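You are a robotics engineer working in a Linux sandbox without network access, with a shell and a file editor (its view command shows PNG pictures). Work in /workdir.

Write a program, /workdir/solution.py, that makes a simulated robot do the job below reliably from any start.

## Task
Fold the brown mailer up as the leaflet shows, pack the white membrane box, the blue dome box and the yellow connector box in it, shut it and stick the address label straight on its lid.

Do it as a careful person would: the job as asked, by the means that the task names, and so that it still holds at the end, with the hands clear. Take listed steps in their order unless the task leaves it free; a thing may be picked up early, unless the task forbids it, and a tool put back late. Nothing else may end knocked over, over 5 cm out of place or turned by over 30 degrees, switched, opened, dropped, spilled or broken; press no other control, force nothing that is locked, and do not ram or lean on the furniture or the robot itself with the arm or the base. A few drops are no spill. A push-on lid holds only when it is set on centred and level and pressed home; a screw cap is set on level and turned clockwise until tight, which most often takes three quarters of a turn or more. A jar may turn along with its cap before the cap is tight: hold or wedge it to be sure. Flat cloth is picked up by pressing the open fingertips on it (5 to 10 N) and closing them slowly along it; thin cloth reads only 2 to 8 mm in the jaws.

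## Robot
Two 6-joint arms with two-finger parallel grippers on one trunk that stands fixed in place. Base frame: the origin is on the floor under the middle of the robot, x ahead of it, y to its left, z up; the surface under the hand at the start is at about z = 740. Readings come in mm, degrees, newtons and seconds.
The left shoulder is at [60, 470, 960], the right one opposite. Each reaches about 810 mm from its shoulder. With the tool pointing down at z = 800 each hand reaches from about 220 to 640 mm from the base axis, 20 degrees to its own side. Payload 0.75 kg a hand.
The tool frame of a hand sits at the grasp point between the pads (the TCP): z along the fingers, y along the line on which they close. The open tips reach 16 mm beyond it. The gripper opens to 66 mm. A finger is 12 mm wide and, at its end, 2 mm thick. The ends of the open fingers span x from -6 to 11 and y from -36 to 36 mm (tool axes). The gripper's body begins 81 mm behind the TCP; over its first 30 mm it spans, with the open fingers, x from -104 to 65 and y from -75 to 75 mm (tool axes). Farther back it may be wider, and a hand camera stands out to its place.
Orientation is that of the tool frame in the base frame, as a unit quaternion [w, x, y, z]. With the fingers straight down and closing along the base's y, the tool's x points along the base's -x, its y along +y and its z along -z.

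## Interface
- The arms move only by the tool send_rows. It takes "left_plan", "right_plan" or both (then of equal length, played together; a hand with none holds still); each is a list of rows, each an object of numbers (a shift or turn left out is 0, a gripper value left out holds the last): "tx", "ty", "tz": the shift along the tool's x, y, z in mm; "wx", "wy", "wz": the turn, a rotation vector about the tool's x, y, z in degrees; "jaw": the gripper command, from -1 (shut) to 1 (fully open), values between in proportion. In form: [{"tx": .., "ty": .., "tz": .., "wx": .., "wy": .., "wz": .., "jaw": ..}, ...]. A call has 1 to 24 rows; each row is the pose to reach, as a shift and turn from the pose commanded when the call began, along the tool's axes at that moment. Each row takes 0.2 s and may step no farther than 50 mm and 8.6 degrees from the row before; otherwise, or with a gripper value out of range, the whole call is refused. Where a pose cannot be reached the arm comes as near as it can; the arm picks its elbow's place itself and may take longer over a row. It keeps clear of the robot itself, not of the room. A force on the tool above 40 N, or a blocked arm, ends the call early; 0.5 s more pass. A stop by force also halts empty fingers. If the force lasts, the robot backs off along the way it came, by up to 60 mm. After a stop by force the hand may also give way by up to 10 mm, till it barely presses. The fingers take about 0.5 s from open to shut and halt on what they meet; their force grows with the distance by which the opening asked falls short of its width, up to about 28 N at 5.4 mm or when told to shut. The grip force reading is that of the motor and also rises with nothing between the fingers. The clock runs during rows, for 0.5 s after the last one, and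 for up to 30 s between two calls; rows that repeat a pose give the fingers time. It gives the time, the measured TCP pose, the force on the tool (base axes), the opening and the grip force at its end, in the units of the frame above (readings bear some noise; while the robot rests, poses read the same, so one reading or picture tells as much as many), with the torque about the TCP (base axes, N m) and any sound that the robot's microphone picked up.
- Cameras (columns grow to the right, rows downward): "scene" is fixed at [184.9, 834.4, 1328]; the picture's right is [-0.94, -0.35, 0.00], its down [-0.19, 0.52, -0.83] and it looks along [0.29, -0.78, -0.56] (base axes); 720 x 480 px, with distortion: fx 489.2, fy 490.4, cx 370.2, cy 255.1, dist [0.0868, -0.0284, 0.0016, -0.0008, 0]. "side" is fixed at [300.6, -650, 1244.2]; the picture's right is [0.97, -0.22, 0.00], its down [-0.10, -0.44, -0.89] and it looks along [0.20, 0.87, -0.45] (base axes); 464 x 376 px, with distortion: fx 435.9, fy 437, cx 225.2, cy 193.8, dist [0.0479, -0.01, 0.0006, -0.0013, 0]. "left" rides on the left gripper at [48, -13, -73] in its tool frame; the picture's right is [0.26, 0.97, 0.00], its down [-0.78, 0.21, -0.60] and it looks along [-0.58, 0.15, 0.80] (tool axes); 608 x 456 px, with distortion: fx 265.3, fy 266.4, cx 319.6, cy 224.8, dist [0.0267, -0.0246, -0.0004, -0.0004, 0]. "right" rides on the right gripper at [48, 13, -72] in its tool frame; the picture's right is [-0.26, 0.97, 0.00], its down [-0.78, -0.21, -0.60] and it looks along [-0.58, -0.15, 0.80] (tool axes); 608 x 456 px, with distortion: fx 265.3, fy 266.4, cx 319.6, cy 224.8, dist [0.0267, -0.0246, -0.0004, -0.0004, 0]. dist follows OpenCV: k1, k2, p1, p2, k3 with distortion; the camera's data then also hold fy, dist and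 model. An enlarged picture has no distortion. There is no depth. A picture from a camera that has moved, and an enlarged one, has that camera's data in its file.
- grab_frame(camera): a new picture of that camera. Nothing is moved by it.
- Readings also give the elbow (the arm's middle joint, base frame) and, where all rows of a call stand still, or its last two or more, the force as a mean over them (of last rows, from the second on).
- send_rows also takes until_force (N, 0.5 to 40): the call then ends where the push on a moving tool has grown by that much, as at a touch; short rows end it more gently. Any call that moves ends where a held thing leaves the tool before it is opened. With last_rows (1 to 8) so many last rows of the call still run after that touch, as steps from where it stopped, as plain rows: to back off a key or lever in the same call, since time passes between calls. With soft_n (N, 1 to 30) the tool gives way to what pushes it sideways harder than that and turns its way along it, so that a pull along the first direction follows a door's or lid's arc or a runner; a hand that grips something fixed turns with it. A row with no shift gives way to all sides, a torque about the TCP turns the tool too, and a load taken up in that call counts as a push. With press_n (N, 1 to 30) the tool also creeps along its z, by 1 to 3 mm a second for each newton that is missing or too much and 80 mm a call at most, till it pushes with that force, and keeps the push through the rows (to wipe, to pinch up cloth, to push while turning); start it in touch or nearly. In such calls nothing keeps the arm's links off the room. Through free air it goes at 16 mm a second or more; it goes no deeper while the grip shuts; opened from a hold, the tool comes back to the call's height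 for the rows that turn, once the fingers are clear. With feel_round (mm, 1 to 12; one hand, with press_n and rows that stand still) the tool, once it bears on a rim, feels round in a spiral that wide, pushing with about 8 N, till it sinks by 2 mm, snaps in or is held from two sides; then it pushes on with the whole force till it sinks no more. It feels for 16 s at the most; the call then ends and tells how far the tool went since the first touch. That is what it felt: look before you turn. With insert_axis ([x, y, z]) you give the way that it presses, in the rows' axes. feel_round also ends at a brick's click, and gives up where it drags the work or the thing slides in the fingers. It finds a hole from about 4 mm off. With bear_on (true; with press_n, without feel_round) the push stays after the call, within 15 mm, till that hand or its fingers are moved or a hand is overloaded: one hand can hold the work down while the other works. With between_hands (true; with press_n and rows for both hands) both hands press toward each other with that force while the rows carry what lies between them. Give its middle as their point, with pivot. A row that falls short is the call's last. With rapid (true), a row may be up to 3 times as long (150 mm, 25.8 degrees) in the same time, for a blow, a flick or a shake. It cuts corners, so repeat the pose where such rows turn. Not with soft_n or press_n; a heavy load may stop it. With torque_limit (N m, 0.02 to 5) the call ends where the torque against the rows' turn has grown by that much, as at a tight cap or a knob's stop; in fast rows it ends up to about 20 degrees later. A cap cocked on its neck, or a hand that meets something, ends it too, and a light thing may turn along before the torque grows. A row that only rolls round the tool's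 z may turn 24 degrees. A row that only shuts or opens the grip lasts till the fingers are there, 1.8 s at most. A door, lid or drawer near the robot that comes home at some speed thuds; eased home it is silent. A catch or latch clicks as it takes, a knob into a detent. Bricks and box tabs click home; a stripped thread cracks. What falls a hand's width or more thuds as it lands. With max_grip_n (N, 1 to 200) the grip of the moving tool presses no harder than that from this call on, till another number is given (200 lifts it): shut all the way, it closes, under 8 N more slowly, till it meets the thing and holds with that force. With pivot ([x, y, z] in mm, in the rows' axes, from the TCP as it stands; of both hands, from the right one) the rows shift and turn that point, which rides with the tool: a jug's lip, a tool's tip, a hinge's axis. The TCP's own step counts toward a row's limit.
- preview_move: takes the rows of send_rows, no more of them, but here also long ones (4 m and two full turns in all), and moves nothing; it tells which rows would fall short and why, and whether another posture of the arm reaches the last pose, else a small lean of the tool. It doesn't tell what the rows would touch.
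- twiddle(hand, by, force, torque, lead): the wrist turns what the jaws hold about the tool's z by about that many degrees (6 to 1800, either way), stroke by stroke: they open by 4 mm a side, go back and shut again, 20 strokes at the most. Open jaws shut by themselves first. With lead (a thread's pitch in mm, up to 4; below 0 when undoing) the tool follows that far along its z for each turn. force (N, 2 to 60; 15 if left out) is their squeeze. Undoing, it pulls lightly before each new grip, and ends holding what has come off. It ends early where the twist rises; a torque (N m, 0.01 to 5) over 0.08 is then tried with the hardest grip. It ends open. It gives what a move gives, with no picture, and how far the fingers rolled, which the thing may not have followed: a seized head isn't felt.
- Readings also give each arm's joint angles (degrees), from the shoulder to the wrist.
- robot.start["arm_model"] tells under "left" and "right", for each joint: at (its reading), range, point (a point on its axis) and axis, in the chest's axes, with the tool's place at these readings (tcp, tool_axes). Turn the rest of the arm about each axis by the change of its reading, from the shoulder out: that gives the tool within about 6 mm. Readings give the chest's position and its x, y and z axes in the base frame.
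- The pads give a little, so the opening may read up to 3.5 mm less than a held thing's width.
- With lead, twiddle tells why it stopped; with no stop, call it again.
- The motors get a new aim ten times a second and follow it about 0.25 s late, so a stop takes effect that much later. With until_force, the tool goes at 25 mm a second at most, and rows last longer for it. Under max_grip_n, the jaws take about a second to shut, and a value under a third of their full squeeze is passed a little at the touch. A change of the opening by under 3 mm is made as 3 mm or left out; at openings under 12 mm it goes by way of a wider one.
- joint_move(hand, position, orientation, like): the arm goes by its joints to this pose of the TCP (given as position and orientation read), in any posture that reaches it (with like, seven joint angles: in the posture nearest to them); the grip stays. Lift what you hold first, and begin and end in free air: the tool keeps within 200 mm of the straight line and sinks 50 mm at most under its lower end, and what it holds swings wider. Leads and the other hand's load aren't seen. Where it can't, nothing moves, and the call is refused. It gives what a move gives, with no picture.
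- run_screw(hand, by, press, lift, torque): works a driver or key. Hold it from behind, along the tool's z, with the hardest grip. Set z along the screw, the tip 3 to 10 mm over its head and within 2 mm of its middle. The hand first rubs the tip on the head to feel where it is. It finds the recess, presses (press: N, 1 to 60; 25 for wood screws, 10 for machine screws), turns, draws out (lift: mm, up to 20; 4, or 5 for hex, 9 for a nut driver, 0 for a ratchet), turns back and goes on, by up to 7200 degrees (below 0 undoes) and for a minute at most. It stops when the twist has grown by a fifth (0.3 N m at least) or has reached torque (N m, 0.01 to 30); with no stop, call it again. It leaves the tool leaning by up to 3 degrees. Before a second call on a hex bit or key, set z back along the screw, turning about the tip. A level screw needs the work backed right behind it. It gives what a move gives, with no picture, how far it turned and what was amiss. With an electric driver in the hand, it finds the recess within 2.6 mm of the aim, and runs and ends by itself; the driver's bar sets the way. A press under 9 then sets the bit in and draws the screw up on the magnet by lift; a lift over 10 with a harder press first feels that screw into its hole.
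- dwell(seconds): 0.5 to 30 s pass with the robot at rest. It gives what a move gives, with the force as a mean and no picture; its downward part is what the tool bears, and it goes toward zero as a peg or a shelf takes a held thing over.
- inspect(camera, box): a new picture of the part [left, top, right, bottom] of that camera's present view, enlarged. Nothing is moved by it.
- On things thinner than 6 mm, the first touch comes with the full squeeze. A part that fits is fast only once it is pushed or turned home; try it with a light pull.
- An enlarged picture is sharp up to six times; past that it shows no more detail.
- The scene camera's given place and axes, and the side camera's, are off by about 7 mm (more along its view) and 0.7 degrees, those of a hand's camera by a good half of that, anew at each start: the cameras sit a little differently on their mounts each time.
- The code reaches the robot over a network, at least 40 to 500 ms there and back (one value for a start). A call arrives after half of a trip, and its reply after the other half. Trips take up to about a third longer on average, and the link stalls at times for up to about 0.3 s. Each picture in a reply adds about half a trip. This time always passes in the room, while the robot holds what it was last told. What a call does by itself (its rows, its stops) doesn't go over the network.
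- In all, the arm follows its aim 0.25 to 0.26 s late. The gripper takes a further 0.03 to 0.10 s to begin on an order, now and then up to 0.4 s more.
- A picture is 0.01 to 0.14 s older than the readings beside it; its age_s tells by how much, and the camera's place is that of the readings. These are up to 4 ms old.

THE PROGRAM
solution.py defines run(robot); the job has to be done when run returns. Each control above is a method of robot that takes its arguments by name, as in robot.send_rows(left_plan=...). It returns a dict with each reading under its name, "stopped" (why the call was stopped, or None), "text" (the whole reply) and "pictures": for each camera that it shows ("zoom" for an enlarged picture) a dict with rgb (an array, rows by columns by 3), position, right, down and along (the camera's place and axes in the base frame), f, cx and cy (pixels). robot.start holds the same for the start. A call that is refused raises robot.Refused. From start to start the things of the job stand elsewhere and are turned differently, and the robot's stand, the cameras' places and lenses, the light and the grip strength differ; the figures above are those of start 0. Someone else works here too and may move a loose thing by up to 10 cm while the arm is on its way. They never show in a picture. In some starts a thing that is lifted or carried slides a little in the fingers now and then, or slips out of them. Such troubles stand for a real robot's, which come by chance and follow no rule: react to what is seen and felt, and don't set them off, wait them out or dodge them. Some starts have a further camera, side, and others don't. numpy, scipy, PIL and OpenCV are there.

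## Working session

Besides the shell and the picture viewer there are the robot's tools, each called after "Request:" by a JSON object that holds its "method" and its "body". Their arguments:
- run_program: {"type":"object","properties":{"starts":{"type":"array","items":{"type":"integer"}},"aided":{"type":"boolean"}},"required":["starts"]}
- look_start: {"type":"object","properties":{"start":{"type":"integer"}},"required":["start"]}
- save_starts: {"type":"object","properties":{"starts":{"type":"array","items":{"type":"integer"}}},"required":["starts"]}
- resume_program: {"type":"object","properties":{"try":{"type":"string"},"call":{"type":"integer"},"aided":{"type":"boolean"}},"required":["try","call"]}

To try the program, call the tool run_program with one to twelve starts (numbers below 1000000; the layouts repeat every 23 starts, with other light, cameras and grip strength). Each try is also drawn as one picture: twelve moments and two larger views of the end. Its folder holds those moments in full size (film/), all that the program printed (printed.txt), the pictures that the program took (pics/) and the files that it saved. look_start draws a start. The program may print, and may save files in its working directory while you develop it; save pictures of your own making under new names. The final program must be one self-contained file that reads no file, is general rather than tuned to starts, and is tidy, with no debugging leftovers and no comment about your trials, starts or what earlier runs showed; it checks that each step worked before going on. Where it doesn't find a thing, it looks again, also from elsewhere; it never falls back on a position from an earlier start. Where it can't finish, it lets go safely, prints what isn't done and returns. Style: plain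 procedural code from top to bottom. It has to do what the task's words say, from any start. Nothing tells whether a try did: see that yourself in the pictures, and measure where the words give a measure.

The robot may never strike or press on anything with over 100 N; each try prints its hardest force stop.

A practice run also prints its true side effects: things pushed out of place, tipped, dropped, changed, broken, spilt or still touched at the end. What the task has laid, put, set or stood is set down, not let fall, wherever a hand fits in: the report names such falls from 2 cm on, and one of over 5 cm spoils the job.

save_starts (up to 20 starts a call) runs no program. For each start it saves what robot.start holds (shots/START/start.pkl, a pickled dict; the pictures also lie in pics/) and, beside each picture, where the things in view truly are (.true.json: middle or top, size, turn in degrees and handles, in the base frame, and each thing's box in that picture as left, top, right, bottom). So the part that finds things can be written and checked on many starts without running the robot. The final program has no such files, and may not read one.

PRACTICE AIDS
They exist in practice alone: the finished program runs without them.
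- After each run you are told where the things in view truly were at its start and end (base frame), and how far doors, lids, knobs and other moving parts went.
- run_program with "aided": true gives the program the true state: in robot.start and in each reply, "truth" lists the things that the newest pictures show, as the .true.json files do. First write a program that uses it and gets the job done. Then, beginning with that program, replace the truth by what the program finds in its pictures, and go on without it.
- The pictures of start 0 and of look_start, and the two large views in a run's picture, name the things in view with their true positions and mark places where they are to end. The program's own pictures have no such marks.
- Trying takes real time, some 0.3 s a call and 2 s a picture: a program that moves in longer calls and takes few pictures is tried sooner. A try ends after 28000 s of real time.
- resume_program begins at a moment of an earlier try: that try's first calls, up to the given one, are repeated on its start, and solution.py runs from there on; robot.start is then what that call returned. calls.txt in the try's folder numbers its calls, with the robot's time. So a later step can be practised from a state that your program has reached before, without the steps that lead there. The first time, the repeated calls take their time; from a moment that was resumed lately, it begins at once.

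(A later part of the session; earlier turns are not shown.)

Request:
{"method": "run_program", "body": {"starts": [92,46,60,82,2028,2029,2030,2031,2032,2033,2034,2035], "aided": true}}

```text
start 92: the program ran to its end; ended at 829 s after 648 calls; force stops 0; side effects: none; picture: runs/124_start92/film.png
truly, at the start (base frame, mm): brown mailer middle [393.0, 148.0, 741.0], turned -76.0 degrees; white membrane box middle [457.0, 447.0, 748.0], turned -32.0 degrees; brown mailer inside top [397.0, 149.0, 743.0], turned -76.0 degrees; blue dome box middle [581.0, 359.0, 748.0], turned 99.0 degrees; yellow connector box middle [654.0, 327.0, 748.0], turned 177.0 degrees; address label middle [510.0, -199.0, 815.0], turned -97.0 degrees; brown mailer right front ear middle [350.0, 23.0, 741.0], turned to -0.0 degrees (shut 90.0, open 0.0); brown mailer left inner wall middle [352.0, 316.0, 741.0], turned to 0.0 degrees (shut 90.0, open 0.0); brown mailer left wall top middle [358.0, 289.0, 741.0], turned to 0.0 degrees (shut 90.0, open 0.0); brown mailer left outer wall middle [365.0, 262.0, 741.0], turned to -0.0 degrees (shut 90.0, open 0.0); brown mailer left back ear middle [436.0, 272.0, 741.0], turned to 0.0 degrees (shut 90.0, open 0.0); brown mailer right outer wall middle [421.0, 33.0, 741.0], turned to -0.0 degrees (shut 90.0, open 0.0); brown mailer front wall middle [323.0, 130.0, 741.0], turned to 0.0 degrees (shut 90.0, open 0.0); brown mailer right wall top middle [428.0, 6.0, 741.0], turned to 0.0 degrees (shut 90.0, open 0.0); brown mailer right inner wall middle [435.0, -20.0, 741.0], turned to 0.0 degrees (shut 90.0, open 0.0); brown mailer left front ear middle [297.0, 238.0, 741.0], turned to -0.0 degrees (shut 90.0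, open 0.0)
truly, at the end (base frame, mm): brown mailer middle [364.0, 102.0, 741.0], turned -79.0 degrees; white membrane box middle [360.0, 122.0, 751.0], turned -79.0 degrees; brown mailer inside top [368.0, 103.0, 743.0], turned -79.0 degrees; blue dome box middle [376.0, 95.0, 767.0], turned 10.0 degrees; yellow connector box middle [363.0, 145.0, 767.0], turned 11.0 degrees; address label middle [370.0, 80.0, 790.0], turned -77.0 degrees; brown mailer left wall top middle [347.0, 191.0, 791.0], turned to 81.2 degrees (shut 90.0, open 0.0); brown mailer left outer wall middle [346.0, 194.0, 766.0], turned to 89.5 degrees (shut 90.0, open 0.0); brown mailer left lid wing middle [349.0, 182.0, 771.0], turned to 91.6 degrees (shut 90.0, open 0.0); brown mailer left inner wall middle [348.0, 187.0, 768.0], turned to 97.8 degrees (shut 90.0, open 0.0); brown mailer left back ear middle [374.0, 196.0, 764.0], turned to 89.4 degrees (shut 90.0, open 0.0); brown mailer left front ear middle [319.0, 185.0, 765.0], turned to 89.4 degrees (shut 90.0, open 0.0); brown mailer lid middle [365.0, 102.0, 788.0], turned to 91.5 degrees (shut 90.0, open 0.0); brown mailer back wall middle [411.0, 111.0, 766.0], turned to 91.3 degrees (shut 90.0, open 0.0); brown mailer front wall middle [316.0, 93.0, 766.0], turned to 89.2 degrees (shut 90.0, open 0.0); brown mailer tuck flap middle [319.0, 93.0, 765.0], turned to 88.0 degrees (shut 90.0, open 0.0)
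truly, parts that move: brown mailer right front ear turns from 90 (shut) to 0 (open) degrees: -0 at the start, -0 to 152.8 on the way, 89.4 at the end; brown mailer left inner wall turns from 90 (shut) to 0 (open) degrees: 0 at the start, -0.3 to 110.7 on the way, 97.8 at the end; brown mailer left wall top turns from 90 (shut) to 0 (open) degrees: 0 at the start, -2.9 to 93.8 on the way, 81.2 at the end; brown mailer left outer wall turns from 90 (shut) to 0 (open) degrees: -0 at the start, -0.2 to 90.5 on the way, 89.5 at the end; brown mailer left back ear turns from 90 (shut) to 0 (open) degrees: 0 at the start, -33.7 to 164 on the way, 89.4 at the end; brown mailer right outer wall turns from 90 (shut) to 0 (open) degrees: -0 at the start, -0.2 to 90.5 on the way, 89.4 at the end; brown mailer front wall turns from 90 (shut) to 0 (open) degrees: 0 at the start, 0 to 90 on the way, 89.2 at the end; brown mailer right wall top turns from 90 (shut) to 0 (open) degrees: 0 at the start, -5.1 to 96.1 on the way, 83.2 at the end

start 46: the program ran to its end; ended at 1053 s after 752 calls; force stops 3, the hardest at 40 N; side effects: none; picture: runs/124_start46/film.png
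truly, at the start (base frame, mm): brown mailer middle [393.0, 148.0, 741.0], turned -76.0 degrees; white membrane box middle [458.0, 446.0, 748.0], turned -32.0 degrees; brown mailer inside top [397.0, 149.0, 743.0], turned -76.0 degrees; blue dome box middle [581.0, 359.0, 748.0], turned 99.0 degrees; yellow connector box middle [654.0, 327.0, 748.0], turned 177.0 degrees; address label middle [510.0, -199.0, 815.0], turned -97.0 degrees; brown mailer right front ear middle [350.0, 23.0, 741.0], turned to -0.0 degrees (shut 90.0, open 0.0); brown mailer front wall middle [323.0, 130.0, 741.0], turned to 0.0 degrees (shut 90.0, open 0.0); brown mailer right outer wall middle [421.0, 33.0, 741.0], turned to -0.0 degrees (shut 90.0, open 0.0); brown mailer right wall top middle [428.0, 6.0, 741.0], turned to 0.0 degrees (shut 90.0, open 0.0); brown mailer right inner wall middle [435.0, -20.0, 741.0], turned to 0.0 degrees (shut 90.0, open 0.0); brown mailer right back ear middle [489.0, 57.0, 741.0], turned to 0.0 degrees (shut 90.0, open 0.0); brown mailer left front ear middle [297.0, 238.0, 741.0], turned to -0.0 degrees (shut 90.0, open 0.0); brown mailer back wall middle [464.0, 165.0, 741.0], turned to -0.0 degrees (shut 90.0, open 0.0); brown mailer left outer wall middle [365.0, 262.0, 741.0], turned to -0.0 degrees (shut 90.0, open 0.0); brown mailer left wall top middle [358.0, 289.0, 741.0], turned to 0.0 degrees (shut 90.0, open 0.0)
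truly, at the end (base frame, mm): brown mailer middle [364.0, 100.0, 741.0], turned -78.0 degrees; white membrane box middle [360.0, 119.0, 751.0], turned -78.0 degrees; brown mailer inside top [368.0, 101.0, 743.0], turned -78.0 degrees; blue dome box middle [373.0, 92.0, 767.0], turned 12.0 degrees; yellow connector box middle [360.0, 142.0, 767.0], turned 12.0 degrees; address label middle [369.0, 76.0, 790.0], turned -79.0 degrees; brown mailer left wall top middle [345.0, 189.0, 791.0], turned to 80.7 degrees (shut 90.0, open 0.0); brown mailer left outer wall middle [344.0, 192.0, 766.0], turned to 89.5 degrees (shut 90.0, open 0.0); brown mailer left lid wing middle [348.0, 181.0, 771.0], turned to 90.5 degrees (shut 90.0, open 0.0); brown mailer left inner wall middle [346.0, 185.0, 768.0], turned to 98.3 degrees (shut 90.0, open 0.0); brown mailer left back ear middle [372.0, 194.0, 764.0], turned to 89.4 degrees (shut 90.0, open 0.0); brown mailer left front ear middle [318.0, 183.0, 765.0], turned to 89.4 degrees (shut 90.0, open 0.0); brown mailer lid middle [365.0, 100.0, 788.0], turned to 91.5 degrees (shut 90.0, open 0.0); brown mailer back wall middle [411.0, 110.0, 766.0], turned to 91.4 degrees (shut 90.0, open 0.0); brown mailer front wall middle [316.0, 90.0, 766.0], turned to 89.2 degrees (shut 90.0, open 0.0); brown mailer tuck flap middle [319.0, 91.0, 765.0], turned to 88.0 degrees (shut 90.0, open 0.0)
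truly, parts that move: brown mailer right front ear turns from 90 (shut) to 0 (open) degrees: -0 at the start, -0 to 154.4 on the way, 89.4 at the end; brown mailer front wall turns from 90 (shut) to 0 (open) degrees: 0 at the start, 0 to 90.1 on the way, 89.2 at the end; brown mailer right outer wall turns from 90 (shut) to 0 (open) degrees: -0 at the start, -4 to 90.5 on the way, 89.4 at the end; brown mailer right wall top turns from 90 (shut) to 0 (open) degrees: 0 at the start, -5.9 to 96.3 on the way, 88.6 at the end; brown mailer right inner wall turns from 90 (shut) to 0 (open) degrees: 0 at the start, 0 to 107.4 on the way, 90.6 at the end; brown mailer right back ear turns from 90 (shut) to 0 (open) degrees: 0 at the start, -69.4 to 172 on the way, 89.4 at the end; brown mailer left front ear turns from 90 (shut) to 0 (open) degrees: -0 at the start, -0 to 158.6 on the way, 89.4 at the end; brown mailer back wall turns from 90 (shut) to 0 (open) degrees: -0 at the start, -1 to 159.7 on the way, 91.4 at the end

start 60: the program ran to its end; ended at 869 s after 689 calls; force stops 0; side effects: none; picture: runs/124_start60/film.png
truly, at the start (base frame, mm): brown mailer middle [382.0, 21.0, 741.0], turned -98.0 degrees; white membrane box middle [571.0, 288.0, 748.0], turned 22.0 degrees; brown mailer inside top [386.0, 20.0, 743.0], turned -98.0 degrees; blue dome box middle [337.0, 240.0, 748.0], turned 162.0 degrees; yellow connector box middle [430.0, 267.0, 748.0], turned 77.0 degrees; address label middle [390.0, -335.0, 815.0], turned -106.0 degrees; brown mailer right outer wall middle [367.0, -96.0, 741.0], turned to -0.0 degrees (shut 90.0, open 0.0); brown mailer right front ear middle [297.0, -79.0, 741.0], turned to -0.0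 degrees (shut 90.0, open 0.0); brown mailer right wall top middle [363.0, -124.0, 741.0], turned to 0.0 degrees (shut 90.0, open 0.0); brown mailer front wall middle [310.0, 31.0, 741.0], turned to 0.0 degrees (shut 90.0, open 0.0); brown mailer right back ear middle [438.0, -98.0, 741.0], turned to 0.0 degrees (shut 90.0, open 0.0); brown mailer right inner wall middle [359.0, -151.0, 741.0], turned to 0.0 degrees (shut 90.0, open 0.0); brown mailer back wall middle [455.0, 11.0, 741.0], turned to -0.0 degrees (shut 90.0, open 0.0); brown mailer left inner wall middle [406.0, 192.0, 741.0], turned to 0.0 degrees (shut 90.0, open 0.0); brown mailer left wall top middle [402.0, 165.0, 741.0], turned to 0.0 degrees (shut 90.0, open 0.0); brown mailer right lid wing middle [513.0, -97.0, 741.0], turned to 0.0 degrees (shut 90.0, open 0.0)
truly, at the end (base frame, mm): brown mailer middle [371.0, 106.0, 741.0], turned -79.0 degrees; white membrane box middle [366.0, 125.0, 751.0], turned -80.0 degrees; brown mailer inside top [374.0, 106.0, 743.0], turned -79.0 degrees; blue dome box middle [378.0, 98.0, 767.0], turned 11.0 degrees; yellow connector box middle [370.0, 150.0, 767.0], turned 10.0 degrees; address label middle [375.0, 85.0, 790.0], turned -78.0 degrees; brown mailer left wall top middle [353.0, 194.0, 791.0], turned to 83.9 degrees (shut 90.0, open 0.0); label feeder middle [449.0, -352.0, 777.0], turned -106.0 degrees; brown mailer left outer wall middle [352.0, 197.0, 766.0], turned to 89.4 degrees (shut 90.0, open 0.0); brown mailer left lid wing middle [355.0, 186.0, 771.0], turned to 91.9 degrees (shut 90.0, open 0.0); brown mailer left inner wall middle [354.0, 190.0, 768.0], turned to 95.2 degrees (shut 90.0, open 0.0); brown mailer left back ear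 middle [380.0, 199.0, 764.0], turned to 89.4 degrees (shut 90.0, open 0.0); brown mailer left front ear middle [325.0, 189.0, 765.0], turned to 89.4 degrees (shut 90.0, open 0.0); brown mailer lid middle [371.0, 106.0, 788.0], turned to 91.5 degrees (shut 90.0, open 0.0); brown mailer back wall middle [418.0, 115.0, 766.0], turned to 91.3 degrees (shut 90.0, open 0.0); brown mailer front wall middle [323.0, 96.0, 766.0], turned to 89.2 degrees (shut 90.0, open 0.0)
truly, parts that move: brown mailer right outer wall turns from 90 (shut) to 0 (open) degrees: -0 at the start, -0.2 to 93.1 on the way, 89.5 at the end; brown mailer right front ear turns from 90 (shut) to 0 (open) degrees: -0 at the start, -0 to 157.8 on the way, 89.4 at the end; brown mailer right wall top turns from 90 (shut) to 0 (open) degrees: 0 at the start, -4.8 to 95.6 on the way, 79.5 at the end; brown mailer front wall turns from 90 (shut) to 0 (open) degrees: 0 at the start, 0 to 90.3 on the way, 89.2 at the end; brown mailer right back ear turns from 90 (shut) to 0 (open) degrees: 0 at the start, -69.5 to 167.2 on the way, 89.4 at the end; brown mailer right inner wall turns from 90 (shut) to 0 (open) degrees: 0 at the start, -0.3 to 111 on the way, 99.5 at the end; brown mailer back wall turns from 90 (shut) to 0 (open) degrees: -0 at the start, -0.6 to 159.8 on the way, 91.3 at the end; brown mailer left inner wall turns from 90 (shut) to 0 (open) degrees: 0 at the start, -0.4 to 109.4 on the way, 95.2 at the end

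start 82: the program ran to its end; ended at 1072 s after 652 calls; force stops 0; side effects: none; picture: runs/124_start82/film.png
truly, at the start (base frame, mm): brown mailer middle [330.0, 114.0, 741.0], turned -83.0 degrees; white membrane box middle [567.0, 364.0, 748.0], turned -159.0 degrees; brown mailer inside top [334.0, 114.0, 743.0], turned -83.0 degrees; blue dome box middle [367.0, 352.0, 748.0], turned 9.0 degrees; yellow connector box middle [479.0, 491.0, 748.0], turned 135.0 degrees; address label middle [389.0, -201.0, 815.0], turned -102.0 degrees; brown mailer right outer wall middle [344.0, -3.0, 741.0], turned to -0.0 degrees (shut 90.0, open 0.0); brown mailer right wall top middle [348.0, -31.0, 741.0], turned to 0.0 degrees (shut 90.0, open 0.0); brown mailer right back ear middle [415.0, 13.0, 741.0], turned to 0.0 degrees (shut 90.0, open 0.0); brown mailer right inner wall middle [351.0, -58.0, 741.0], turned to 0.0 degrees (shut 90.0, open 0.0); brown mailer right front ear middle [272.0, -5.0, 741.0], turned to -0.0 degrees (shut 90.0, open 0.0); brown mailer back wall middle [403.0, 123.0, 741.0], turned to -0.0 degrees (shut 90.0, open 0.0); brown mailer right lid wing middle [486.0, 32.0, 741.0], turned to 0.0 degrees (shut 90.0, open 0.0); brown mailer front wall middle [258.0, 105.0, 741.0], turned to 0.0 degrees (shut 90.0, open 0.0); brown mailer lid middle [474.0, 131.0, 741.0], turned to -0.0 degrees (shut 90.0, open 0.0); brown mailer left inner wall middle [310.0, 286.0, 741.0], turned to 0.0 degrees (shut 90.0, open 0.0)
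truly, at the end (base frame, mm): brown mailer middle [365.0, 104.0, 741.0], turned -78.0 degrees; white membrane box middle [363.0, 122.0, 751.0], turned 101.0 degrees; brown mailer inside top [369.0, 104.0, 743.0], turned -78.0 degrees; blue dome box middle [375.0, 96.0, 767.0], turned -169.0 degrees; yellow connector box middle [365.0, 147.0, 767.0], turned 12.0 degrees; address label middle [369.0, 81.0, 790.0], turned -78.0 degrees; brown mailer left wall top middle [347.0, 192.0, 791.0], turned to 86.3 degrees (shut 90.0, open 0.0); brown mailer left outer wall middle [346.0, 195.0, 766.0], turned to 89.4 degrees (shut 90.0, open 0.0); label feeder middle [449.0, -214.0, 777.0], turned -102.0 degrees; brown mailer left lid wing middle [349.0, 183.0, 771.0], turned to 92.8 degrees (shut 90.0, open 0.0); brown mailer left inner wall middle [348.0, 188.0, 767.0], turned to 92.8 degrees (shut 90.0, open 0.0); brown mailer left back ear middle [374.0, 197.0, 764.0], turned to 89.4 degrees (shut 90.0, open 0.0); brown mailer left front ear middle [319.0, 186.0, 765.0], turned to 89.4 degrees (shut 90.0, open 0.0); brown mailer lid middle [365.0, 104.0, 788.0], turned to 91.5 degrees (shut 90.0, open 0.0); brown mailer back wall middle [412.0, 113.0, 766.0], turned to 91.3 degrees (shut 90.0, open 0.0); brown mailer front wall middle [317.0, 94.0, 766.0], turned to 89.2 degrees (shut 90.0, open 0.0)
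truly, parts that move: brown mailer right outer wall turns from 90 (shut) to 0 (open) degrees: -0 at the start, -0.2 to 90.5 on the way, 89.4 at the end; brown mailer right wall top turns from 90 (shut) to 0 (open) degrees: 0 at the start, -3 to 96.8 on the way, 90.6 at the end; brown mailer right back ear turns from 90 (shut) to 0 (open) degrees: 0 at the start, -70.1 to 160.9 on the way, 89.4 at the end; brown mailer right inner wall turns from 90 (shut) to 0 (open) degrees: 0 at the start, -0.2 to 110.2 on the way, 88.6 at the end; brown mailer right front ear turns from 90 (shut) to 0 (open) degrees: -0 at the start, -0 to 155.3 on the way, 89.4 at the end; brown mailer back wall turns from 90 (shut) to 0 (open) degrees: -0 at the start, -0.5 to 159.9 on the way, 91.3 at the end; brown mailer right lid wing turns from 90 (shut) to 0 (open) degrees: 0 at the start, -0.7 to 172 on the way, 93.1 at the end; brown mailer front wall turns from 90 (shut) to 0 (open) degrees: 0 at the start, 0 to 89.7 on the way, 89.2 at the end

start 2028: the program ran to its end; ended at 874 s after 669 calls; force stops 1, the hardest at 42 N; side effects: none; picture: runs/124_start2028/film.png
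truly, at the start (base frame, mm): brown mailer middle [382.0, 11.0, 741.0], turned -66.0 degrees; white membrane box middle [633.0, 263.0, 748.0], turned 50.0 degrees; brown mailer inside top [385.0, 13.0, 743.0], turned -66.0 degrees; blue dome box middle [294.0, 272.0, 748.0], turned -74.0 degrees; yellow connector box middle [500.0, 274.0, 748.0], turned 67.0 degrees; address label middle [296.0, -261.0, 815.0], turned -85.0 degrees; brown mailer right front ear middle [361.0, -119.0, 741.0], turned to -0.0 degrees (shut 90.0, open 0.0); brown mailer front wall middle [315.0, -18.0, 741.0], turned to 0.0 degrees (shut 90.0, open 0.0); brown mailer right outer wall middle [429.0, -97.0, 741.0], turned to -0.0 degrees (shut 90.0, open 0.0); brown mailer right wall top middle [440.0, -122.0, 741.0], turned to 0.0 degrees (shut 90.0, open 0.0); label feeder middle [357.0, -256.0, 777.0], turned -85.0 degrees; brown mailer right inner wall middle [451.0, -147.0, 741.0], turned to 0.0 degrees (shut 90.0, open 0.0); brown mailer right back ear middle [492.0, -61.0, 741.0], turned to 0.0 degrees (shut 90.0, open 0.0); brown mailer back wall middle [449.0, 41.0, 741.0], turned to -0.0 degrees (shut 90.0, open 0.0); brown mailer left inner wall middle [312.0, 170.0, 741.0], turned to 0.0 degrees (shut 90.0, open 0.0); brown mailer left wall top middle [323.0, 145.0, 741.0], turned to 0.0 degrees (shut 90.0, open 0.0)
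truly, at the end (base frame, mm): brown mailer middle [370.0, 109.0, 741.0], turned -76.0 degrees; white membrane box middle [366.0, 127.0, 751.0], turned 103.0 degrees; brown mailer inside top [374.0, 110.0, 743.0], turned -76.0 degrees; blue dome box middle [380.0, 101.0, 767.0], turned -167.0 degrees; yellow connector box middle [368.0, 151.0, 767.0], turned 14.0 degrees; address label middle [375.0, 87.0, 790.0], turned -77.0 degrees; label feeder middle [357.0, -256.0, 777.0], turned -85.0 degrees; brown mailer left wall top middle [349.0, 197.0, 791.0], turned to 83.1 degrees (shut 90.0, open 0.0); brown mailer left outer wall middle [348.0, 200.0, 766.0], turned to 89.5 degrees (shut 90.0, open 0.0); brown mailer left lid wing middle [351.0, 188.0, 771.0], turned to 92.1 degrees (shut 90.0, open 0.0); brown mailer left inner wall middle [350.0, 193.0, 768.0], turned to 96.0 degrees (shut 90.0, open 0.0); brown mailer left back ear middle [375.0, 203.0, 764.0], turned to 89.4 degrees (shut 90.0, open 0.0); brown mailer left front ear middle [321.0, 190.0, 765.0], turned to 89.4 degrees (shut 90.0, open 0.0); brown mailer lid middle [371.0, 109.0, 788.0], turned to 91.5 degrees (shut 90.0, open 0.0); brown mailer back wall middle [417.0, 121.0, 766.0], turned to 91.3 degrees (shut 90.0, open 0.0); brown mailer front wall middle [323.0, 97.0, 766.0], turned to 89.2 degrees (shut 90.0, open 0.0)
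truly, parts that move: brown mailer right front ear turns from 90 (shut) to 0 (open) degrees: -0 at the start, -0 to 157.5 on the way, 89.4 at the end; brown mailer front wall turns from 90 (shut) to 0 (open) degrees: 0 at the start, 0 to 90.2 on the way, 89.2 at the end; brown mailer right outer wall turns from 90 (shut) to 0 (open) degrees: -0 at the start, -0.2 to 90.5 on the way, 89.5 at the end; brown mailer right wall top turns from 90 (shut) to 0 (open) degrees: 0 at the start, -5 to 95.6 on the way, 81.9 at the end; brown mailer right inner wall turns from 90 (shut) to 0 (open) degrees: 0 at the start, 0 to 109.3 on the way, 97.2 at the end; brown mailer right back ear turns from 90 (shut) to 0 (open) degrees: 0 at the start, -70.7 to 159.8 on the way, 89.4 at the end; brown mailer back wall turns from 90 (shut) to 0 (open) degrees: -0 at the start, -0.4 to 160.2 on the way, 91.3 at the end; brown mailer left inner wall turns from 90 (shut) to 0 (open) degrees: 0 at the start, -36.3 to 110.1 on the way, 96 at the end

start 2029: the program ran to its end; ended at 786 s after 639 calls; force stops 1, the hardest at 40 N; side effects: none; picture: runs/124_start2029/film.png
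truly, at the start (base frame, mm): brown mailer middle [359.0, 18.0, 741.0], turned -29.0 degrees; white membrane box middle [436.0, 323.0, 748.0], turned -113.0 degrees; brown mailer inside top [360.0, 22.0, 743.0], turned -29.0 degrees; blue dome box middle [332.0, 265.0, 748.0], turned -175.0 degrees; yellow connector box middle [590.0, 255.0, 748.0], turned -39.0 degrees; address label middle [427.0, -260.0, 815.0], turned -81.0 degrees; brown mailer front wall middle [323.0, -45.0, 741.0], turned to 0.0 degrees (shut 90.0, open 0.0); brown mailer tuck flap middle [462.0, 204.0, 741.0], turned to -0.0 degrees (shut 90.0, open 0.0); brown mailer left front ear middle [227.0, 9.0, 741.0], turned to -0.0 degrees (shut 90.0, open 0.0); brown mailer left lid wing middle [342.0, 193.0, 741.0], turned to 0.0 degrees (shut 90.0, open 0.0); brown mailer left outer wall middle [255.0, 75.0, 741.0], turned to -0.0 degrees (shut 90.0, open 0.0); brown mailer left wall top middle [231.0, 89.0, 741.0], turned to -0.0 degrees (shut 90.0, open 0.0); brown mailer right front ear middle [421.0, -98.0, 741.0], turned to -0.0 degrees (shut 90.0, open 0.0); brown mailer left inner wall middle [207.0, 102.0, 741.0], turned to 0.0 degrees (shut 90.0, open 0.0); brown mailer back wall middle [394.0, 82.0, 741.0], turned to -0.0 degrees (shut 90.0, open 0.0); brown mailer lid middle [429.0, 145.0, 741.0], turned to -0.0 degrees (shut 90.0, open 0.0)
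truly, at the end (base frame, mm): brown mailer middle [371.0, 101.0, 741.0], turned -79.0 degrees; white membrane box middle [368.0, 123.0, 751.0], turned -80.0 degrees; brown mailer inside top [375.0, 101.0, 743.0], turned -79.0 degrees; blue dome box middle [378.0, 93.0, 767.0], turned 10.0 degrees; yellow connector box middle [369.0, 144.0, 767.0], turned -170.0 degrees; address label middle [373.0, 79.0, 790.0], turned -78.0 degrees; brown mailer left wall top middle [354.0, 189.0, 791.0], turned to 83.7 degrees (shut 90.0, open 0.0); brown mailer left outer wall middle [353.0, 193.0, 766.0], turned to 89.4 degrees (shut 90.0, open 0.0); brown mailer left lid wing middle [356.0, 181.0, 771.0], turned to 90.9 degrees (shut 90.0, open 0.0); brown mailer left inner wall middle [354.0, 186.0, 768.0], turned to 95.4 degrees (shut 90.0, open 0.0); brown mailer left back ear middle [380.0, 194.0, 764.0], turned to 89.4 degrees (shut 90.0, open 0.0); brown mailer left front ear middle [326.0, 184.0, 765.0], turned to 89.4 degrees (shut 90.0, open 0.0); label feeder middle [487.0, -250.0, 777.0], turned -81.0 degrees; brown mailer lid middle [371.0, 101.0, 788.0], turned to 91.5 degrees (shut 90.0, open 0.0); brown mailer back wall middle [418.0, 110.0, 766.0], turned to 91.3 degrees (shut 90.0, open 0.0); brown mailer front wall middle [323.0, 91.0, 766.0], turned to 89.2 degrees (shut 90.0, open 0.0)
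truly, parts that move: brown mailer front wall turns from 90 (shut) to 0 (open) degrees: 0 at the start, 0 to 89.9 on the way, 89.2 at the end; brown mailer tuck flap turns from 90 (shut) to 0 (open) degrees: -0 at the start, -19.7 to 120.1 on the way, 88 at the end; brown mailer left front ear turns from 90 (shut) to 0 (open) degrees: -0 at the start, -0 to 156.1 on the way, 89.4 at the end; brown mailer left lid wing turns from 90 (shut) to 0 (open) degrees: 0 at the start, -0.1 to 172 on the way, 90.9 at the end; brown mailer left outer wall turns from 90 (shut) to 0 (open) degrees: -0 at the start, -0.2 to 90.5 on the way, 89.4 at the end; brown mailer left wall top turns from 90 (shut) to 0 (open) degrees: -0 at the start, -3 to 96.2 on the way, 83.7 at the end; brown mailer right front ear turns from 90 (shut) to 0 (open) degrees: -0 at the start, -0 to 158.6 on the way, 89.4 at the end; brown mailer left inner wall turns from 90 (shut) to 0 (open) degrees: 0 at the start, 0 to 110.1 on the way, 95.4 at the end

start 2030: the program ran to its end; ended at 949 s after 731 calls; force stops 0; side effects: none; picture: runs/124_start2030/film.png
truly, at the start (base frame, mm): brown mailer middle [505.0, -50.0, 741.0], turned 130.0 degrees; white membrane box middle [349.0, 314.0, 748.0], turned 61.0 degrees; brown mailer inside top [502.0, -52.0, 743.0], turned 130.0 degrees; blue dome box middle [346.0, 199.0, 748.0], turned 46.0 degrees; yellow connector box middle [452.0, 206.0, 748.0], turned 11.0 degrees; address label middle [396.0, -384.0, 815.0], turned -73.0 degrees; brown mailer tuck flap middle [341.0, -185.0, 741.0], turned to -0.0 degrees (shut 90.0, open 0.0); brown mailer lid middle [394.0, -142.0, 741.0], turned to -0.0 degrees (shut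 90.0, open 0.0); brown mailer right lid wing middle [330.0, -66.0, 741.0], turned to 0.0 degrees (shut 90.0, open 0.0); brown mailer back wall middle [448.0, -97.0, 741.0], turned to -0.0 degrees (shut 90.0, open 0.0); brown mailer right back ear middle [379.0, -10.0, 741.0], turned to 0.0 degrees (shut 90.0, open 0.0); brown mailer left lid wing middle [457.0, -219.0, 741.0], turned to 0.0 degrees (shut 90.0, open 0.0); brown mailer right inner wall middle [394.0, 83.0, 741.0], turned to 0.0 degrees (shut 90.0, open 0.0); brown mailer right wall top middle [412.0, 62.0, 741.0], turned to 0.0 degrees (shut 90.0, open 0.0); brown mailer right outer wall middle [429.0, 41.0, 741.0], turned to -0.0 degrees (shut 90.0, open 0.0); brown mailer left back ear middle [520.0, -181.0, 741.0], turned to 0.0 degrees (shut 90.0, open 0.0)
truly, at the end (base frame, mm): brown mailer middle [367.0, 105.0, 741.0], turned -80.0 degrees; white membrane box middle [362.0, 128.0, 751.0], turned 100.0 degrees; brown mailer inside top [371.0, 106.0, 743.0], turned -80.0 degrees; blue dome box middle [374.0, 98.0, 767.0], turned 10.0 degrees; yellow connector box middle [364.0, 149.0, 767.0], turned -170.0 degrees; address label middle [371.0, 83.0, 790.0], turned -79.0 degrees; brown mailer left wall top middle [351.0, 194.0, 791.0], turned to 86.3 degrees (shut 90.0, open 0.0); label feeder middle [454.0, -367.0, 777.0], turned -74.0 degrees; brown mailer left outer wall middle [351.0, 197.0, 766.0], turned to 89.4 degrees (shut 90.0, open 0.0); brown mailer left lid wing middle [353.0, 185.0, 771.0], turned to 91.3 degrees (shut 90.0, open 0.0); brown mailer left inner wall middle [352.0, 190.0, 767.0], turned to 92.8 degrees (shut 90.0, open 0.0); brown mailer left back ear middle [378.0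, 198.0, 764.0], turned to 89.4 degrees (shut 90.0, open 0.0); brown mailer left front ear middle [323.0, 189.0, 765.0], turned to 89.4 degrees (shut 90.0, open 0.0); brown mailer lid middle [367.0, 105.0, 788.0], turned to 91.4 degrees (shut 90.0, open 0.0); brown mailer back wall middle [414.0, 113.0, 766.0], turned to 91.4 degrees (shut 90.0, open 0.0); brown mailer front wall middle [319.0, 96.0, 766.0], turned to 89.1 degrees (shut 90.0, open 0.0)
truly, parts that move: brown mailer tuck flap turns from 90 (shut) to 0 (open) degrees: -0 at the start, -21.7 to 124.3 on the way, 88 at the end; brown mailer lid turns from 90 (shut) to 0 (open) degrees: -0 at the start, -61.9 to 91.5 on the way, 91.4 at the end; brown mailer right lid wing turns from 90 (shut) to 0 (open) degrees: 0 at the start, -0.3 to 172 on the way, 91.4 at the end; brown mailer back wall turns from 90 (shut) to 0 (open) degrees: -0 at the start, -0.1 to 158.5 on the way, 91.4 at the end; brown mailer right back ear turns from 90 (shut) to 0 (open) degrees: 0 at the start, -65.4 to 162.3 on the way, 89.4 at the end; brown mailer left lid wing turns from 90 (shut) to 0 (open) degrees: 0 at the start, -0.2 to 172 on the way, 91.3 at the end; brown mailer right inner wall turns from 90 (shut) to 0 (open) degrees: 0 at the start, -0.2 to 110.2 on the way, 95.4 at the end; brown mailer right wall top turns from 90 (shut) to 0 (open) degrees: 0 at the start, -2.4 to 91.6 on the way, 83.7 at the end

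start 2031: the program ran to its end; ended at 1035 s after 720 calls; force stops 0; side effects: none; picture: runs/124_start2031/film.png
truly, at the start (base frame, mm): brown mailer middle [404.0, -86.0, 741.0], turned -70.0 degrees; white membrane box middle [642.0, 214.0, 748.0], turned 91.0 degrees; brown mailer inside top [408.0, -84.0, 743.0], turned -70.0 degrees; blue dome box middle [410.0, 156.0, 748.0], turned 128.0 degrees; yellow connector box middle [365.0, 283.0, 748.0], turned 138.0 degrees; address label middle [298.0, -356.0, 815.0], turned -114.0 degrees; brown mailer left inner wall middle [345.0, 77.0, 741.0], turned to 0.0 degrees (shut 90.0, open 0.0); brown mailer left wall top middle [354.0, 51.0, 741.0], turned to 0.0 degrees (shut 90.0, open 0.0); brown mailer left outer wall middle [364.0, 25.0, 741.0], turned to -0.0 degrees (shut 90.0, open 0.0); brown mailer left back ear middle [434.0, 43.0, 741.0], turned to 0.0 degrees (shut 90.0, open 0.0); brown mailer front wall middle [336.0, -111.0, 741.0], turned to 0.0 degrees (shut 90.0, open 0.0); brown mailer left front ear middle [299.0, -6.0, 741.0], turned to -0.0 degrees (shut 90.0, open 0.0); brown mailer right front ear middle [375.0, -214.0, 741.0], turned to -0.0 degrees (shut 90.0, open 0.0); brown mailer right outer wall middle [445.0, -196.0, 741.0], turned to -0.0 degrees (shut 90.0, open 0.0); brown mailer left lid wing middle [506.0, 58.0, 741.0], turned to 0.0 degrees (shut 90.0, open 0.0); brown mailer right wall top middle [455.0, -223.0, 741.0], turned to 0.0 degrees (shut 90.0, open 0.0)
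truly, at the end (base frame, mm): brown mailer middle [365.0, 107.0, 741.0], turned -78.0 degrees; white membrane box middle [362.0, 127.0, 751.0], turned 101.0 degrees; brown mailer inside top [369.0, 108.0, 743.0], turned -78.0 degrees; blue dome box middle [375.0, 99.0, 767.0], turned 11.0 degrees; yellow connector box middle [360.0, 149.0, 767.0], turned 11.0 degrees; address label middle [362.0, 88.0, 790.0], turned -76.0 degrees; brown mailer left wall top middle [346.0, 196.0, 790.0], turned to 91.6 degrees (shut 90.0, open 0.0); label feeder middle [354.0, -381.0, 777.0], turned -114.0 degrees; brown mailer left outer wall middle [346.0, 199.0, 766.0], turned to 89.4 degrees (shut 90.0, open 0.0); brown mailer left lid wing middle [349.0, 188.0, 771.0], turned to 90.2 degrees (shut 90.0, open 0.0); brown mailer left inner wall middle [347.0, 192.0, 767.0], turned to 87.5 degrees (shut 90.0, open 0.0); brown mailer left back ear middle [373.0, 201.0, 764.0], turned to 89.4 degrees (shut 90.0, open 0.0); brown mailer left front ear middle [319.0, 190.0, 765.0], turned to 89.4 degrees (shut 90.0, open 0.0); brown mailer lid middle [366.0, 107.0, 788.0], turned to 91.5 degrees (shut 90.0, open 0.0); brown mailer back wall middle [412.0, 117.0, 766.0], turned to 91.3 degrees (shut 90.0, open 0.0); brown mailer front wall middle [318.0, 97.0, 766.0], turned to 89.2 degrees (shut 90.0, open 0.0)
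truly, parts that move: brown mailer left inner wall turns from 90 (shut) to 0 (open) degrees: 0 at the start, -32.5 to 107.5 on the way, 87.5 at the end; brown mailer left wall top turns from 90 (shut) to 0 (open) degrees: 0 at the start, -2.9 to 99 on the way, 91.6 at the end; brown mailer left outer wall turns from 90 (shut) to 0 (open) degrees: -0 at the start, -0.2 to 90.5 on the way, 89.4 at the end; brown mailer left back ear turns from 90 (shut) to 0 (open) degrees: 0 at the start, -37.7 to 163.6 on the way, 89.4 at the end; brown mailer front wall turns from 90 (shut) to 0 (open) degrees: 0 at the start, 0 to 90.4 on the way, 89.2 at the end; brown mailer left front ear turns from 90 (shut) to 0 (open) degrees: -0 at the start, -0 to 155.1 on the way, 89.4 at the end; brown mailer right front ear turns from 90 (shut) to 0 (open) degrees: -0 at the start, -0 to 153.6 on the way, 89.4 at the end; brown mailer right outer wall turns from 90 (shut) to 0 (open) degrees: -0 at the start, -0.2 to 90.5 on the way, 89.4 at the end

start 2032: the program ran to its end; ended at 864 s after 659 calls; force stops 1, the hardest at 40 N; side effects: none; picture: runs/124_start2032/film.png
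truly, at the start (base frame, mm): brown mailer middle [361.0, 104.0, 741.0], turned -113.0 degrees; white membrane box middle [523.0, 271.0, 748.0], turned 93.0 degrees; brown mailer inside top [364.0, 103.0, 743.0], turned -113.0 degrees; blue dome box middle [382.0, 392.0, 748.0], turned 98.0 degrees; yellow connector box middle [232.0, 252.0, 748.0], turned -128.0 degrees; address label middle [423.0, -205.0, 815.0], turned -67.0 degrees; brown mailer right wall top middle [304.0, -30.0, 741.0], turned to 0.0 degrees (shut 90.0, open 0.0); brown mailer right outer wall middle [315.0, -4.0, 741.0], turned to -0.0 degrees (shut 90.0, open 0.0); brown mailer right inner wall middle [294.0, -55.0, 741.0], turned to 0.0 degrees (shut 90.0, open 0.0); brown mailer right front ear middle [252.0, 30.0, 741.0], turned to -0.0 degrees (shut 90.0, open 0.0); brown mailer right back ear middle [384.0, -25.0, 741.0], turned to 0.0 degrees (shut 90.0, open 0.0); brown mailer left inner wall middle [427.0, 264.0, 741.0], turned to 0.0 degrees (shut 90.0, open 0.0); brown mailer left front ear middle [337.0, 234.0, 741.0], turned to -0.0 degrees (shut 90.0, open 0.0); brown mailer left wall top middle [417.0, 239.0, 741.0], turned to 0.0 degrees (shut 90.0, open 0.0); brown mailer left outer wall middle [406.0, 213.0, 741.0], turned to -0.0 degrees (shut 90.0, open 0.0); brown mailer front wall middle [293.0, 133.0, 741.0], turned to 0.0 degrees (shut 90.0, open 0.0)
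truly, at the end (base frame, mm): brown mailer middle [361.0, 105.0, 741.0], turned -78.0 degrees; white membrane box middle [357.0, 126.0, 751.0], turned 102.0 degrees; brown mailer inside top [365.0, 106.0, 743.0], turned -78.0 degrees; blue dome box middle [370.0, 99.0, 767.0], turned 11.0 degrees; yellow connector box middle [360.0, 151.0, 767.0], turned -168.0 degrees; address label middle [365.0, 82.0, 790.0], turned -78.0 degrees; brown mailer left wall top middle [343.0, 194.0, 791.0], turned to 82.4 degrees (shut 90.0, open 0.0); brown mailer left outer wall middle [342.0, 197.0, 766.0], turned to 89.5 degrees (shut 90.0, open 0.0); brown mailer left lid wing middle [345.0, 186.0, 771.0], turned to 89.9 degrees (shut 90.0, open 0.0); brown mailer left inner wall middle [344.0, 190.0, 768.0], turned to 96.7 degrees (shut 90.0, open 0.0); brown mailer left back ear middle [369.0, 199.0, 764.0], turned to 89.4 degrees (shut 90.0, open 0.0); brown mailer left front ear middle [315.0, 188.0, 765.0], turned to 89.4 degrees (shut 90.0, open 0.0); label feeder middle [479.0, -181.0, 777.0], turned -67.0 degrees; brown mailer lid middle [362.0, 105.0, 788.0], turned to 91.5 degrees (shut 90.0, open 0.0); brown mailer back wall middle [408.0, 115.0, 766.0], turned to 91.3 degrees (shut 90.0, open 0.0); brown mailer front wall middle [314.0, 95.0, 766.0], turned to 89.2 degrees (shut 90.0, open 0.0)
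truly, parts that move: brown mailer right wall top turns from 90 (shut) to 0 (open) degrees: 0 at the start, -3.4 to 94.2 on the way, 81.7 at the end; brown mailer right outer wall turns from 90 (shut) to 0 (open) degrees: -0 at the start, -0.2 to 90.5 on the way, 89.5 at the end; brown mailer right inner wall turns from 90 (shut) to 0 (open) degrees: 0 at the start, 0 to 110.2 on the way, 97.3 at the end; brown mailer right front ear turns from 90 (shut) to 0 (open) degrees: -0 at the start, -0 to 159.9 on the way, 89.4 at the end; brown mailer right back ear turns from 90 (shut) to 0 (open) degrees: 0 at the start, -64.1 to 162.8 on the way, 89.4 at the end; brown mailer left inner wall turns from 90 (shut) to 0 (open) degrees: 0 at the start, -1.3 to 109.2 on the way, 96.7 at the end; brown mailer left front ear turns from 90 (shut) to 0 (open) degrees: -0 at the start, -0 to 154.6 on the way, 89.4 at the end; brown mailer left wall top turns from 90 (shut) to 0 (open) degrees: 0 at the start, -2.7 to 95.4 on the way, 82.4 at the end

start 2033: the program ran to its end; ended at 1375 s after 823 calls; force stops 0; side effects: none; picture: runs/124_start2033/film.png
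truly, at the start (base frame, mm): brown mailer middle [452.0, -23.0, 741.0], turned 65.0 degrees; white membrane box middle [603.0, 128.0, 748.0], turned 100.0 degrees; brown mailer inside top [448.0, -21.0, 743.0], turned 65.0 degrees; blue dome box middle [431.0, 232.0, 748.0], turned -153.0 degrees; yellow connector box middle [329.0, 284.0, 748.0], turned 141.0 degrees; address label middle [377.0, -387.0, 815.0], turned -103.0 degrees; brown mailer right lid wing middle [361.0, 128.0, 741.0], turned to 0.0 degrees (shut 90.0, open 0.0); brown mailer right back ear middle [433.0, 108.0, 741.0], turned to 0.0 degrees (shut 90.0, open 0.0); brown mailer lid middle [320.0, 38.0, 741.0], turned to -0.0 degrees (shut 90.0, open 0.0); brown mailer right outer wall middle [501.0, 85.0, 741.0], turned to -0.0 degrees (shut 90.0, open 0.0); brown mailer right wall top middle [512.0, 110.0, 741.0], turned to 0.0 degrees (shut 90.0, open 0.0); brown mailer right inner wall middle [524.0, 135.0, 741.0], turned to 0.0 degrees (shut 90.0, open 0.0); brown mailer back wall middle [385.0, 8.0, 741.0], turned to -0.0 degrees (shut 90.0, open 0.0); brown mailer tuck flap middle [259.0, 66.0, 741.0], turned to -0.0 degrees (shut 90.0, open 0.0); brown mailer left lid wing middle [278.0, -52.0, 741.0], turned to 0.0 degrees (shut 90.0, open 0.0); brown mailer left back ear middle [341.0, -93.0, 741.0], turned to 0.0 degrees (shut 90.0, open 0.0)
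truly, at the end (base frame, mm): brown mailer middle [367.0, 103.0, 741.0], turned -79.0 degrees; white membrane box middle [359.0, 129.0, 751.0], turned 102.0 degrees; brown mailer inside top [371.0, 104.0, 743.0], turned -79.0 degrees; blue dome box middle [380.0, 94.0, 767.0], turned 11.0 degrees; yellow connector box middle [366.0, 143.0, 767.0], turned 11.0 degrees; address label middle [372.0, 81.0, 790.0], turned -77.0 degrees; brown mailer left wall top middle [349.0, 191.0, 791.0], turned to 82.5 degrees (shut 90.0, open 0.0); label feeder middle [436.0, -401.0, 777.0], turned -103.0 degrees; brown mailer left outer wall middle [349.0, 195.0, 766.0], turned to 89.5 degrees (shut 90.0, open 0.0); brown mailer left lid wing middle [352.0, 183.0, 771.0], turned to 92.4 degrees (shut 90.0, open 0.0); brown mailer left inner wall middle [350.0, 188.0, 768.0], turned to 96.5 degrees (shut 90.0, open 0.0); brown mailer left back ear middle [376.0, 197.0, 764.0], turned to 89.4 degrees (shut 90.0, open 0.0); brown mailer left front ear middle [322.0, 186.0, 765.0], turned to 89.4 degrees (shut 90.0, open 0.0); brown mailer lid middle [368.0, 103.0, 788.0], turned to 91.5 degrees (shut 90.0, open 0.0); brown mailer back wall middle [414.0, 112.0, 766.0], turned to 91.3 degrees (shut 90.0, open 0.0); brown mailer front wall middle [319.0, 93.0, 766.0], turned to 89.2 degrees (shut 90.0, open 0.0)
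truly, parts that move: brown mailer right lid wing turns from 90 (shut) to 0 (open) degrees: 0 at the start, -1 to 172 on the way, 92.5 at the end; brown mailer right back ear turns from 90 (shut) to 0 (open) degrees: 0 at the start, -70.4 to 165.7 on the way, 89.4 at the end; brown mailer lid turns from 90 (shut) to 0 (open) degrees: -0 at the start, -63.8 to 91.5 on the way, 91.5 at the end; brown mailer right outer wall turns from 90 (shut) to 0 (open) degrees: -0 at the start, -0.2 to 90.5 on the way, 89.4 at the end; brown mailer right wall top turns from 90 (shut) to 0 (open) degrees: 0 at the start, -5.2 to 96.7 on the way, 84.8 at the end; brown mailer right inner wall turns from 90 (shut) to 0 (open) degrees: 0 at the start, 0 to 110.8 on the way, 94.3 at the end; brown mailer back wall turns from 90 (shut) to 0 (open) degrees: -0 at the start, -0.1 to 160 on the way, 91.3 at the end; brown mailer tuck flap turns from 90 (shut) to 0 (open) degrees: -0 at the start, -21.6 to 128.4 on the way, 88 at the end

start 2034: the program ran to its end; ended at 894 s after 656 calls; force stops 1, the hardest at 40 N; side effects: none; picture: runs/124_start2034/film.png
truly, at the start (base frame, mm): brown mailer middle [407.0, -28.0, 741.0], turned -122.0 degrees; white membrane box middle [457.0, 358.0, 748.0], turned -105.0 degrees; brown mailer inside top [411.0, -30.0, 743.0], turned -122.0 degrees; blue dome box middle [618.0, 72.0, 748.0], turned -87.0 degrees; yellow connector box middle [386.0, 196.0, 748.0], turned 92.0 degrees; address label middle [361.0, -313.0, 815.0], turned -105.0 degrees; brown mailer left front ear middle [405.0, 104.0, 741.0], turned to -0.0 degrees (shut 90.0, open 0.0); brown mailer left inner wall middle [499.0, 119.0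, 741.0], turned to 0.0 degrees (shut 90.0, open 0.0); brown mailer left wall top middle [485.0, 96.0, 741.0], turned to 0.0 degrees (shut 90.0, open 0.0); brown mailer left outer wall middle [470.0, 72.0, 741.0], turned to -0.0 degrees (shut 90.0, open 0.0); brown mailer front wall middle [346.0, 11.0, 741.0], turned to 0.0 degrees (shut 90.0, open 0.0); brown mailer right wall top middle [330.0, -151.0, 741.0], turned to 0.0 degrees (shut 90.0, open 0.0); brown mailer right inner wall middle [316.0, -174.0, 741.0], turned to 0.0 degrees (shut 90.0, open 0.0); brown mailer right outer wall middle [345.0, -128.0, 741.0], turned to -0.0 degrees (shut 90.0, open 0.0); brown mailer right front ear middle [288.0, -84.0, 741.0], turned to -0.0 degrees (shut 90.0, open 0.0); brown mailer right back ear middle [410.0, -159.0, 741.0], turned to 0.0 degrees (shut 90.0, open 0.0)
truly, at the end (base frame, mm): brown mailer middle [367.0, 108.0, 741.0], turned -79.0 degrees; white membrane box middle [363.0, 127.0, 751.0], turned -80.0 degrees; brown mailer inside top [371.0, 109.0, 743.0], turned -79.0 degrees; blue dome box middle [371.0, 98.0, 767.0], turned -170.0 degrees; yellow connector box middle [362.0, 150.0, 767.0], turned 11.0 degrees; address label middle [371.0, 87.0, 790.0], turned -78.0 degrees; label feeder middle [420.0, -329.0, 777.0], turned -105.0 degrees; brown mailer left wall top middle [349.0, 197.0, 791.0], turned to 84.2 degrees (shut 90.0, open 0.0); brown mailer left outer wall middle [349.0, 200.0, 766.0], turned to 89.4 degrees (shut 90.0, open 0.0); brown mailer left lid wing middle [352.0, 188.0, 771.0], turned to 92.0 degrees (shut 90.0, open 0.0); brown mailer left inner wall middle [350.0, 193.0, 767.0], turned to 94.9 degrees (shut 90.0, open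 0.0); brown mailer left back ear middle [376.0, 202.0, 764.0], turned to 89.4 degrees (shut 90.0, open 0.0); brown mailer left front ear middle [322.0, 191.0, 765.0], turned to 89.4 degrees (shut 90.0, open 0.0); brown mailer lid middle [367.0, 108.0, 788.0], turned to 91.5 degrees (shut 90.0, open 0.0); brown mailer back wall middle [414.0, 117.0, 766.0], turned to 91.3 degrees (shut 90.0, open 0.0); brown mailer front wall middle [319.0, 99.0, 766.0], turned to 89.2 degrees (shut 90.0, open 0.0)
truly, parts that move: brown mailer left front ear turns from 90 (shut) to 0 (open) degrees: -0 at the start, -0 to 151.5 on the way, 89.4 at the end; brown mailer left inner wall turns from 90 (shut) to 0 (open) degrees: 0 at the start, 0 to 108.2 on the way, 94.9 at the end; brown mailer left wall top turns from 90 (shut) to 0 (open) degrees: 0 at the start, -2.4 to 93.1 on the way, 84.2 at the end; brown mailer left outer wall turns from 90 (shut) to 0 (open) degrees: -0 at the start, -0.2 to 90.6 on the way, 89.4 at the end; brown mailer front wall turns from 90 (shut) to 0 (open) degrees: 0 at the start, 0 to 89.8 on the way, 89.2 at the end; brown mailer right wall top turns from 90 (shut) to 0 (open) degrees: 0 at the start, -5.1 to 96.5 on the way, 90.2 at the end; brown mailer right inner wall turns from 90 (shut) to 0 (open) degrees: 0 at the start, -0.1 to 109.7 on the way, 89 at the end; brown mailer right outer wall turns from 90 (shut) to 0 (open) degrees: -0 at the start, -0.2 to 90.5 on the way, 89.4 at the end

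start 2035: the program ran to its end; ended at 903 s after 680 calls; force stops 0; side effects: none; picture: runs/124_start2035/film.png
truly, at the start (base frame, mm): brown mailer middle [421.0, 10.0, 741.0], turned -59.0 degrees; white membrane box middle [359.0, 336.0, 748.0], turned -84.0 degrees; brown mailer inside top [424.0, 12.0, 743.0], turned -59.0 degrees; blue dome box middle [440.0, 219.0, 748.0], turned 169.0 degrees; yellow connector box middle [545.0, 273.0, 748.0], turned 69.0 degrees; address label middle [587.0, -211.0, 815.0], turned -129.0 degrees; brown mailer front wall middle [358.0, -27.0, 741.0], turned to 0.0 degrees (shut 90.0, open 0.0); brown mailer right front ear middle [415.0, -122.0, 741.0], turned to -0.0 degrees (shut 90.0, open 0.0); brown mailer left front ear middle [303.0, 69.0, 741.0], turned to -0.0 degrees (shut 90.0, open 0.0); brown mailer left inner wall middle [333.0, 159.0, 741.0], turned to 0.0 degrees (shut 90.0, open 0.0); brown mailer right outer wall middle [481.0, -92.0, 741.0], turned to -0.0 degrees (shut 90.0, open 0.0); brown mailer left wall top middle [347.0, 136.0, 741.0], turned to -0.0 degrees (shut 90.0, open 0.0); brown mailer left outer wall middle [361.0, 112.0, 741.0], turned to -0.0 degrees (shut 90.0, open 0.0); brown mailer back wall middle [484.0, 47.0, 741.0], turned to -0.0 degrees (shut 90.0, open 0.0); brown mailer right wall top middle [495.0, -116.0, 741.0], turned to 0.0 degrees (shut 90.0, open 0.0); brown mailer left back ear middle [426.0, 142.0, 741.0], turned to 0.0 degrees (shut 90.0, open 0.0)
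truly, at the end (base frame, mm): brown mailer middle [372.0, 103.0, 741.0], turned -80.0 degrees; white membrane box middle [368.0, 124.0, 751.0], turned -80.0 degrees; brown mailer inside top [376.0, 104.0, 743.0], turned -80.0 degrees; blue dome box middle [379.0, 95.0, 767.0], turned 10.0 degrees; yellow connector box middle [369.0, 146.0, 767.0], turned 10.0 degrees; address label middle [375.0, 83.0, 790.0], turned -81.0 degrees; brown mailer left wall top middle [356.0, 192.0, 791.0], turned to 81.3 degrees (shut 90.0, open 0.0); brown mailer left outer wall middle [355.0, 195.0, 766.0], turned to 89.5 degrees (shut 90.0, open 0.0); brown mailer left lid wing middle [358.0, 183.0, 771.0], turned to 91.7 degrees (shut 90.0, open 0.0); brown mailer left inner wall middle [356.0, 188.0, 768.0], turned to 97.8 degrees (shut 90.0, open 0.0); brown mailer left back ear middle [383.0, 197.0, 764.0], turned to 89.4 degrees (shut 90.0, open 0.0); brown mailer left front ear middle [328.0, 187.0, 765.0], turned to 89.4 degrees (shut 90.0, open 0.0); brown mailer lid middle [372.0, 103.0, 788.0], turned to 91.5 degrees (shut 90.0, open 0.0); brown mailer back wall middle [419.0, 112.0, 766.0], turned to 91.3 degrees (shut 90.0, open 0.0); brown mailer front wall middle [324.0, 94.0, 766.0], turned to 89.2 degrees (shut 90.0, open 0.0); brown mailer tuck flap middle [327.0, 95.0, 765.0], turned to 88.0 degrees (shut 90.0, open 0.0)
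truly, parts that move: brown mailer front wall turns from 90 (shut) to 0 (open) degrees: 0 at the start, 0 to 90.4 on the way, 89.2 at the end; brown mailer right front ear turns from 90 (shut) to 0 (open) degrees: -0 at the start, -0 to 154.9 on the way, 89.4 at the end; brown mailer left front ear turns from 90 (shut) to 0 (open) degrees: -0 at the start, -0 to 153.6 on the way, 89.4 at the end; brown mailer left inner wall turns from 90 (shut) to 0 (open) degrees: 0 at the start, -0.1 to 109.9 on the way, 97.8 at the end; brown mailer right outer wall turns from 90 (shut) to 0 (open) degrees: -0 at the start, -0.2 to 90.5 on the way, 89.5 at the end; brown mailer left wall top turns from 90 (shut) to 0 (open) degrees: -0 at the start, -3 to 96.6 on the way, 81.3 at the end; brown mailer left outer wall turns from 90 (shut) to 0 (open) degrees: -0 at the start, -0.2 to 90.5 on the way, 89.5 at the end; brown mailer back wall turns from 90 (shut) to 0 (open) degrees: -0 at the start, -0.1 to 160.2 on the way, 91.3 at the end
```

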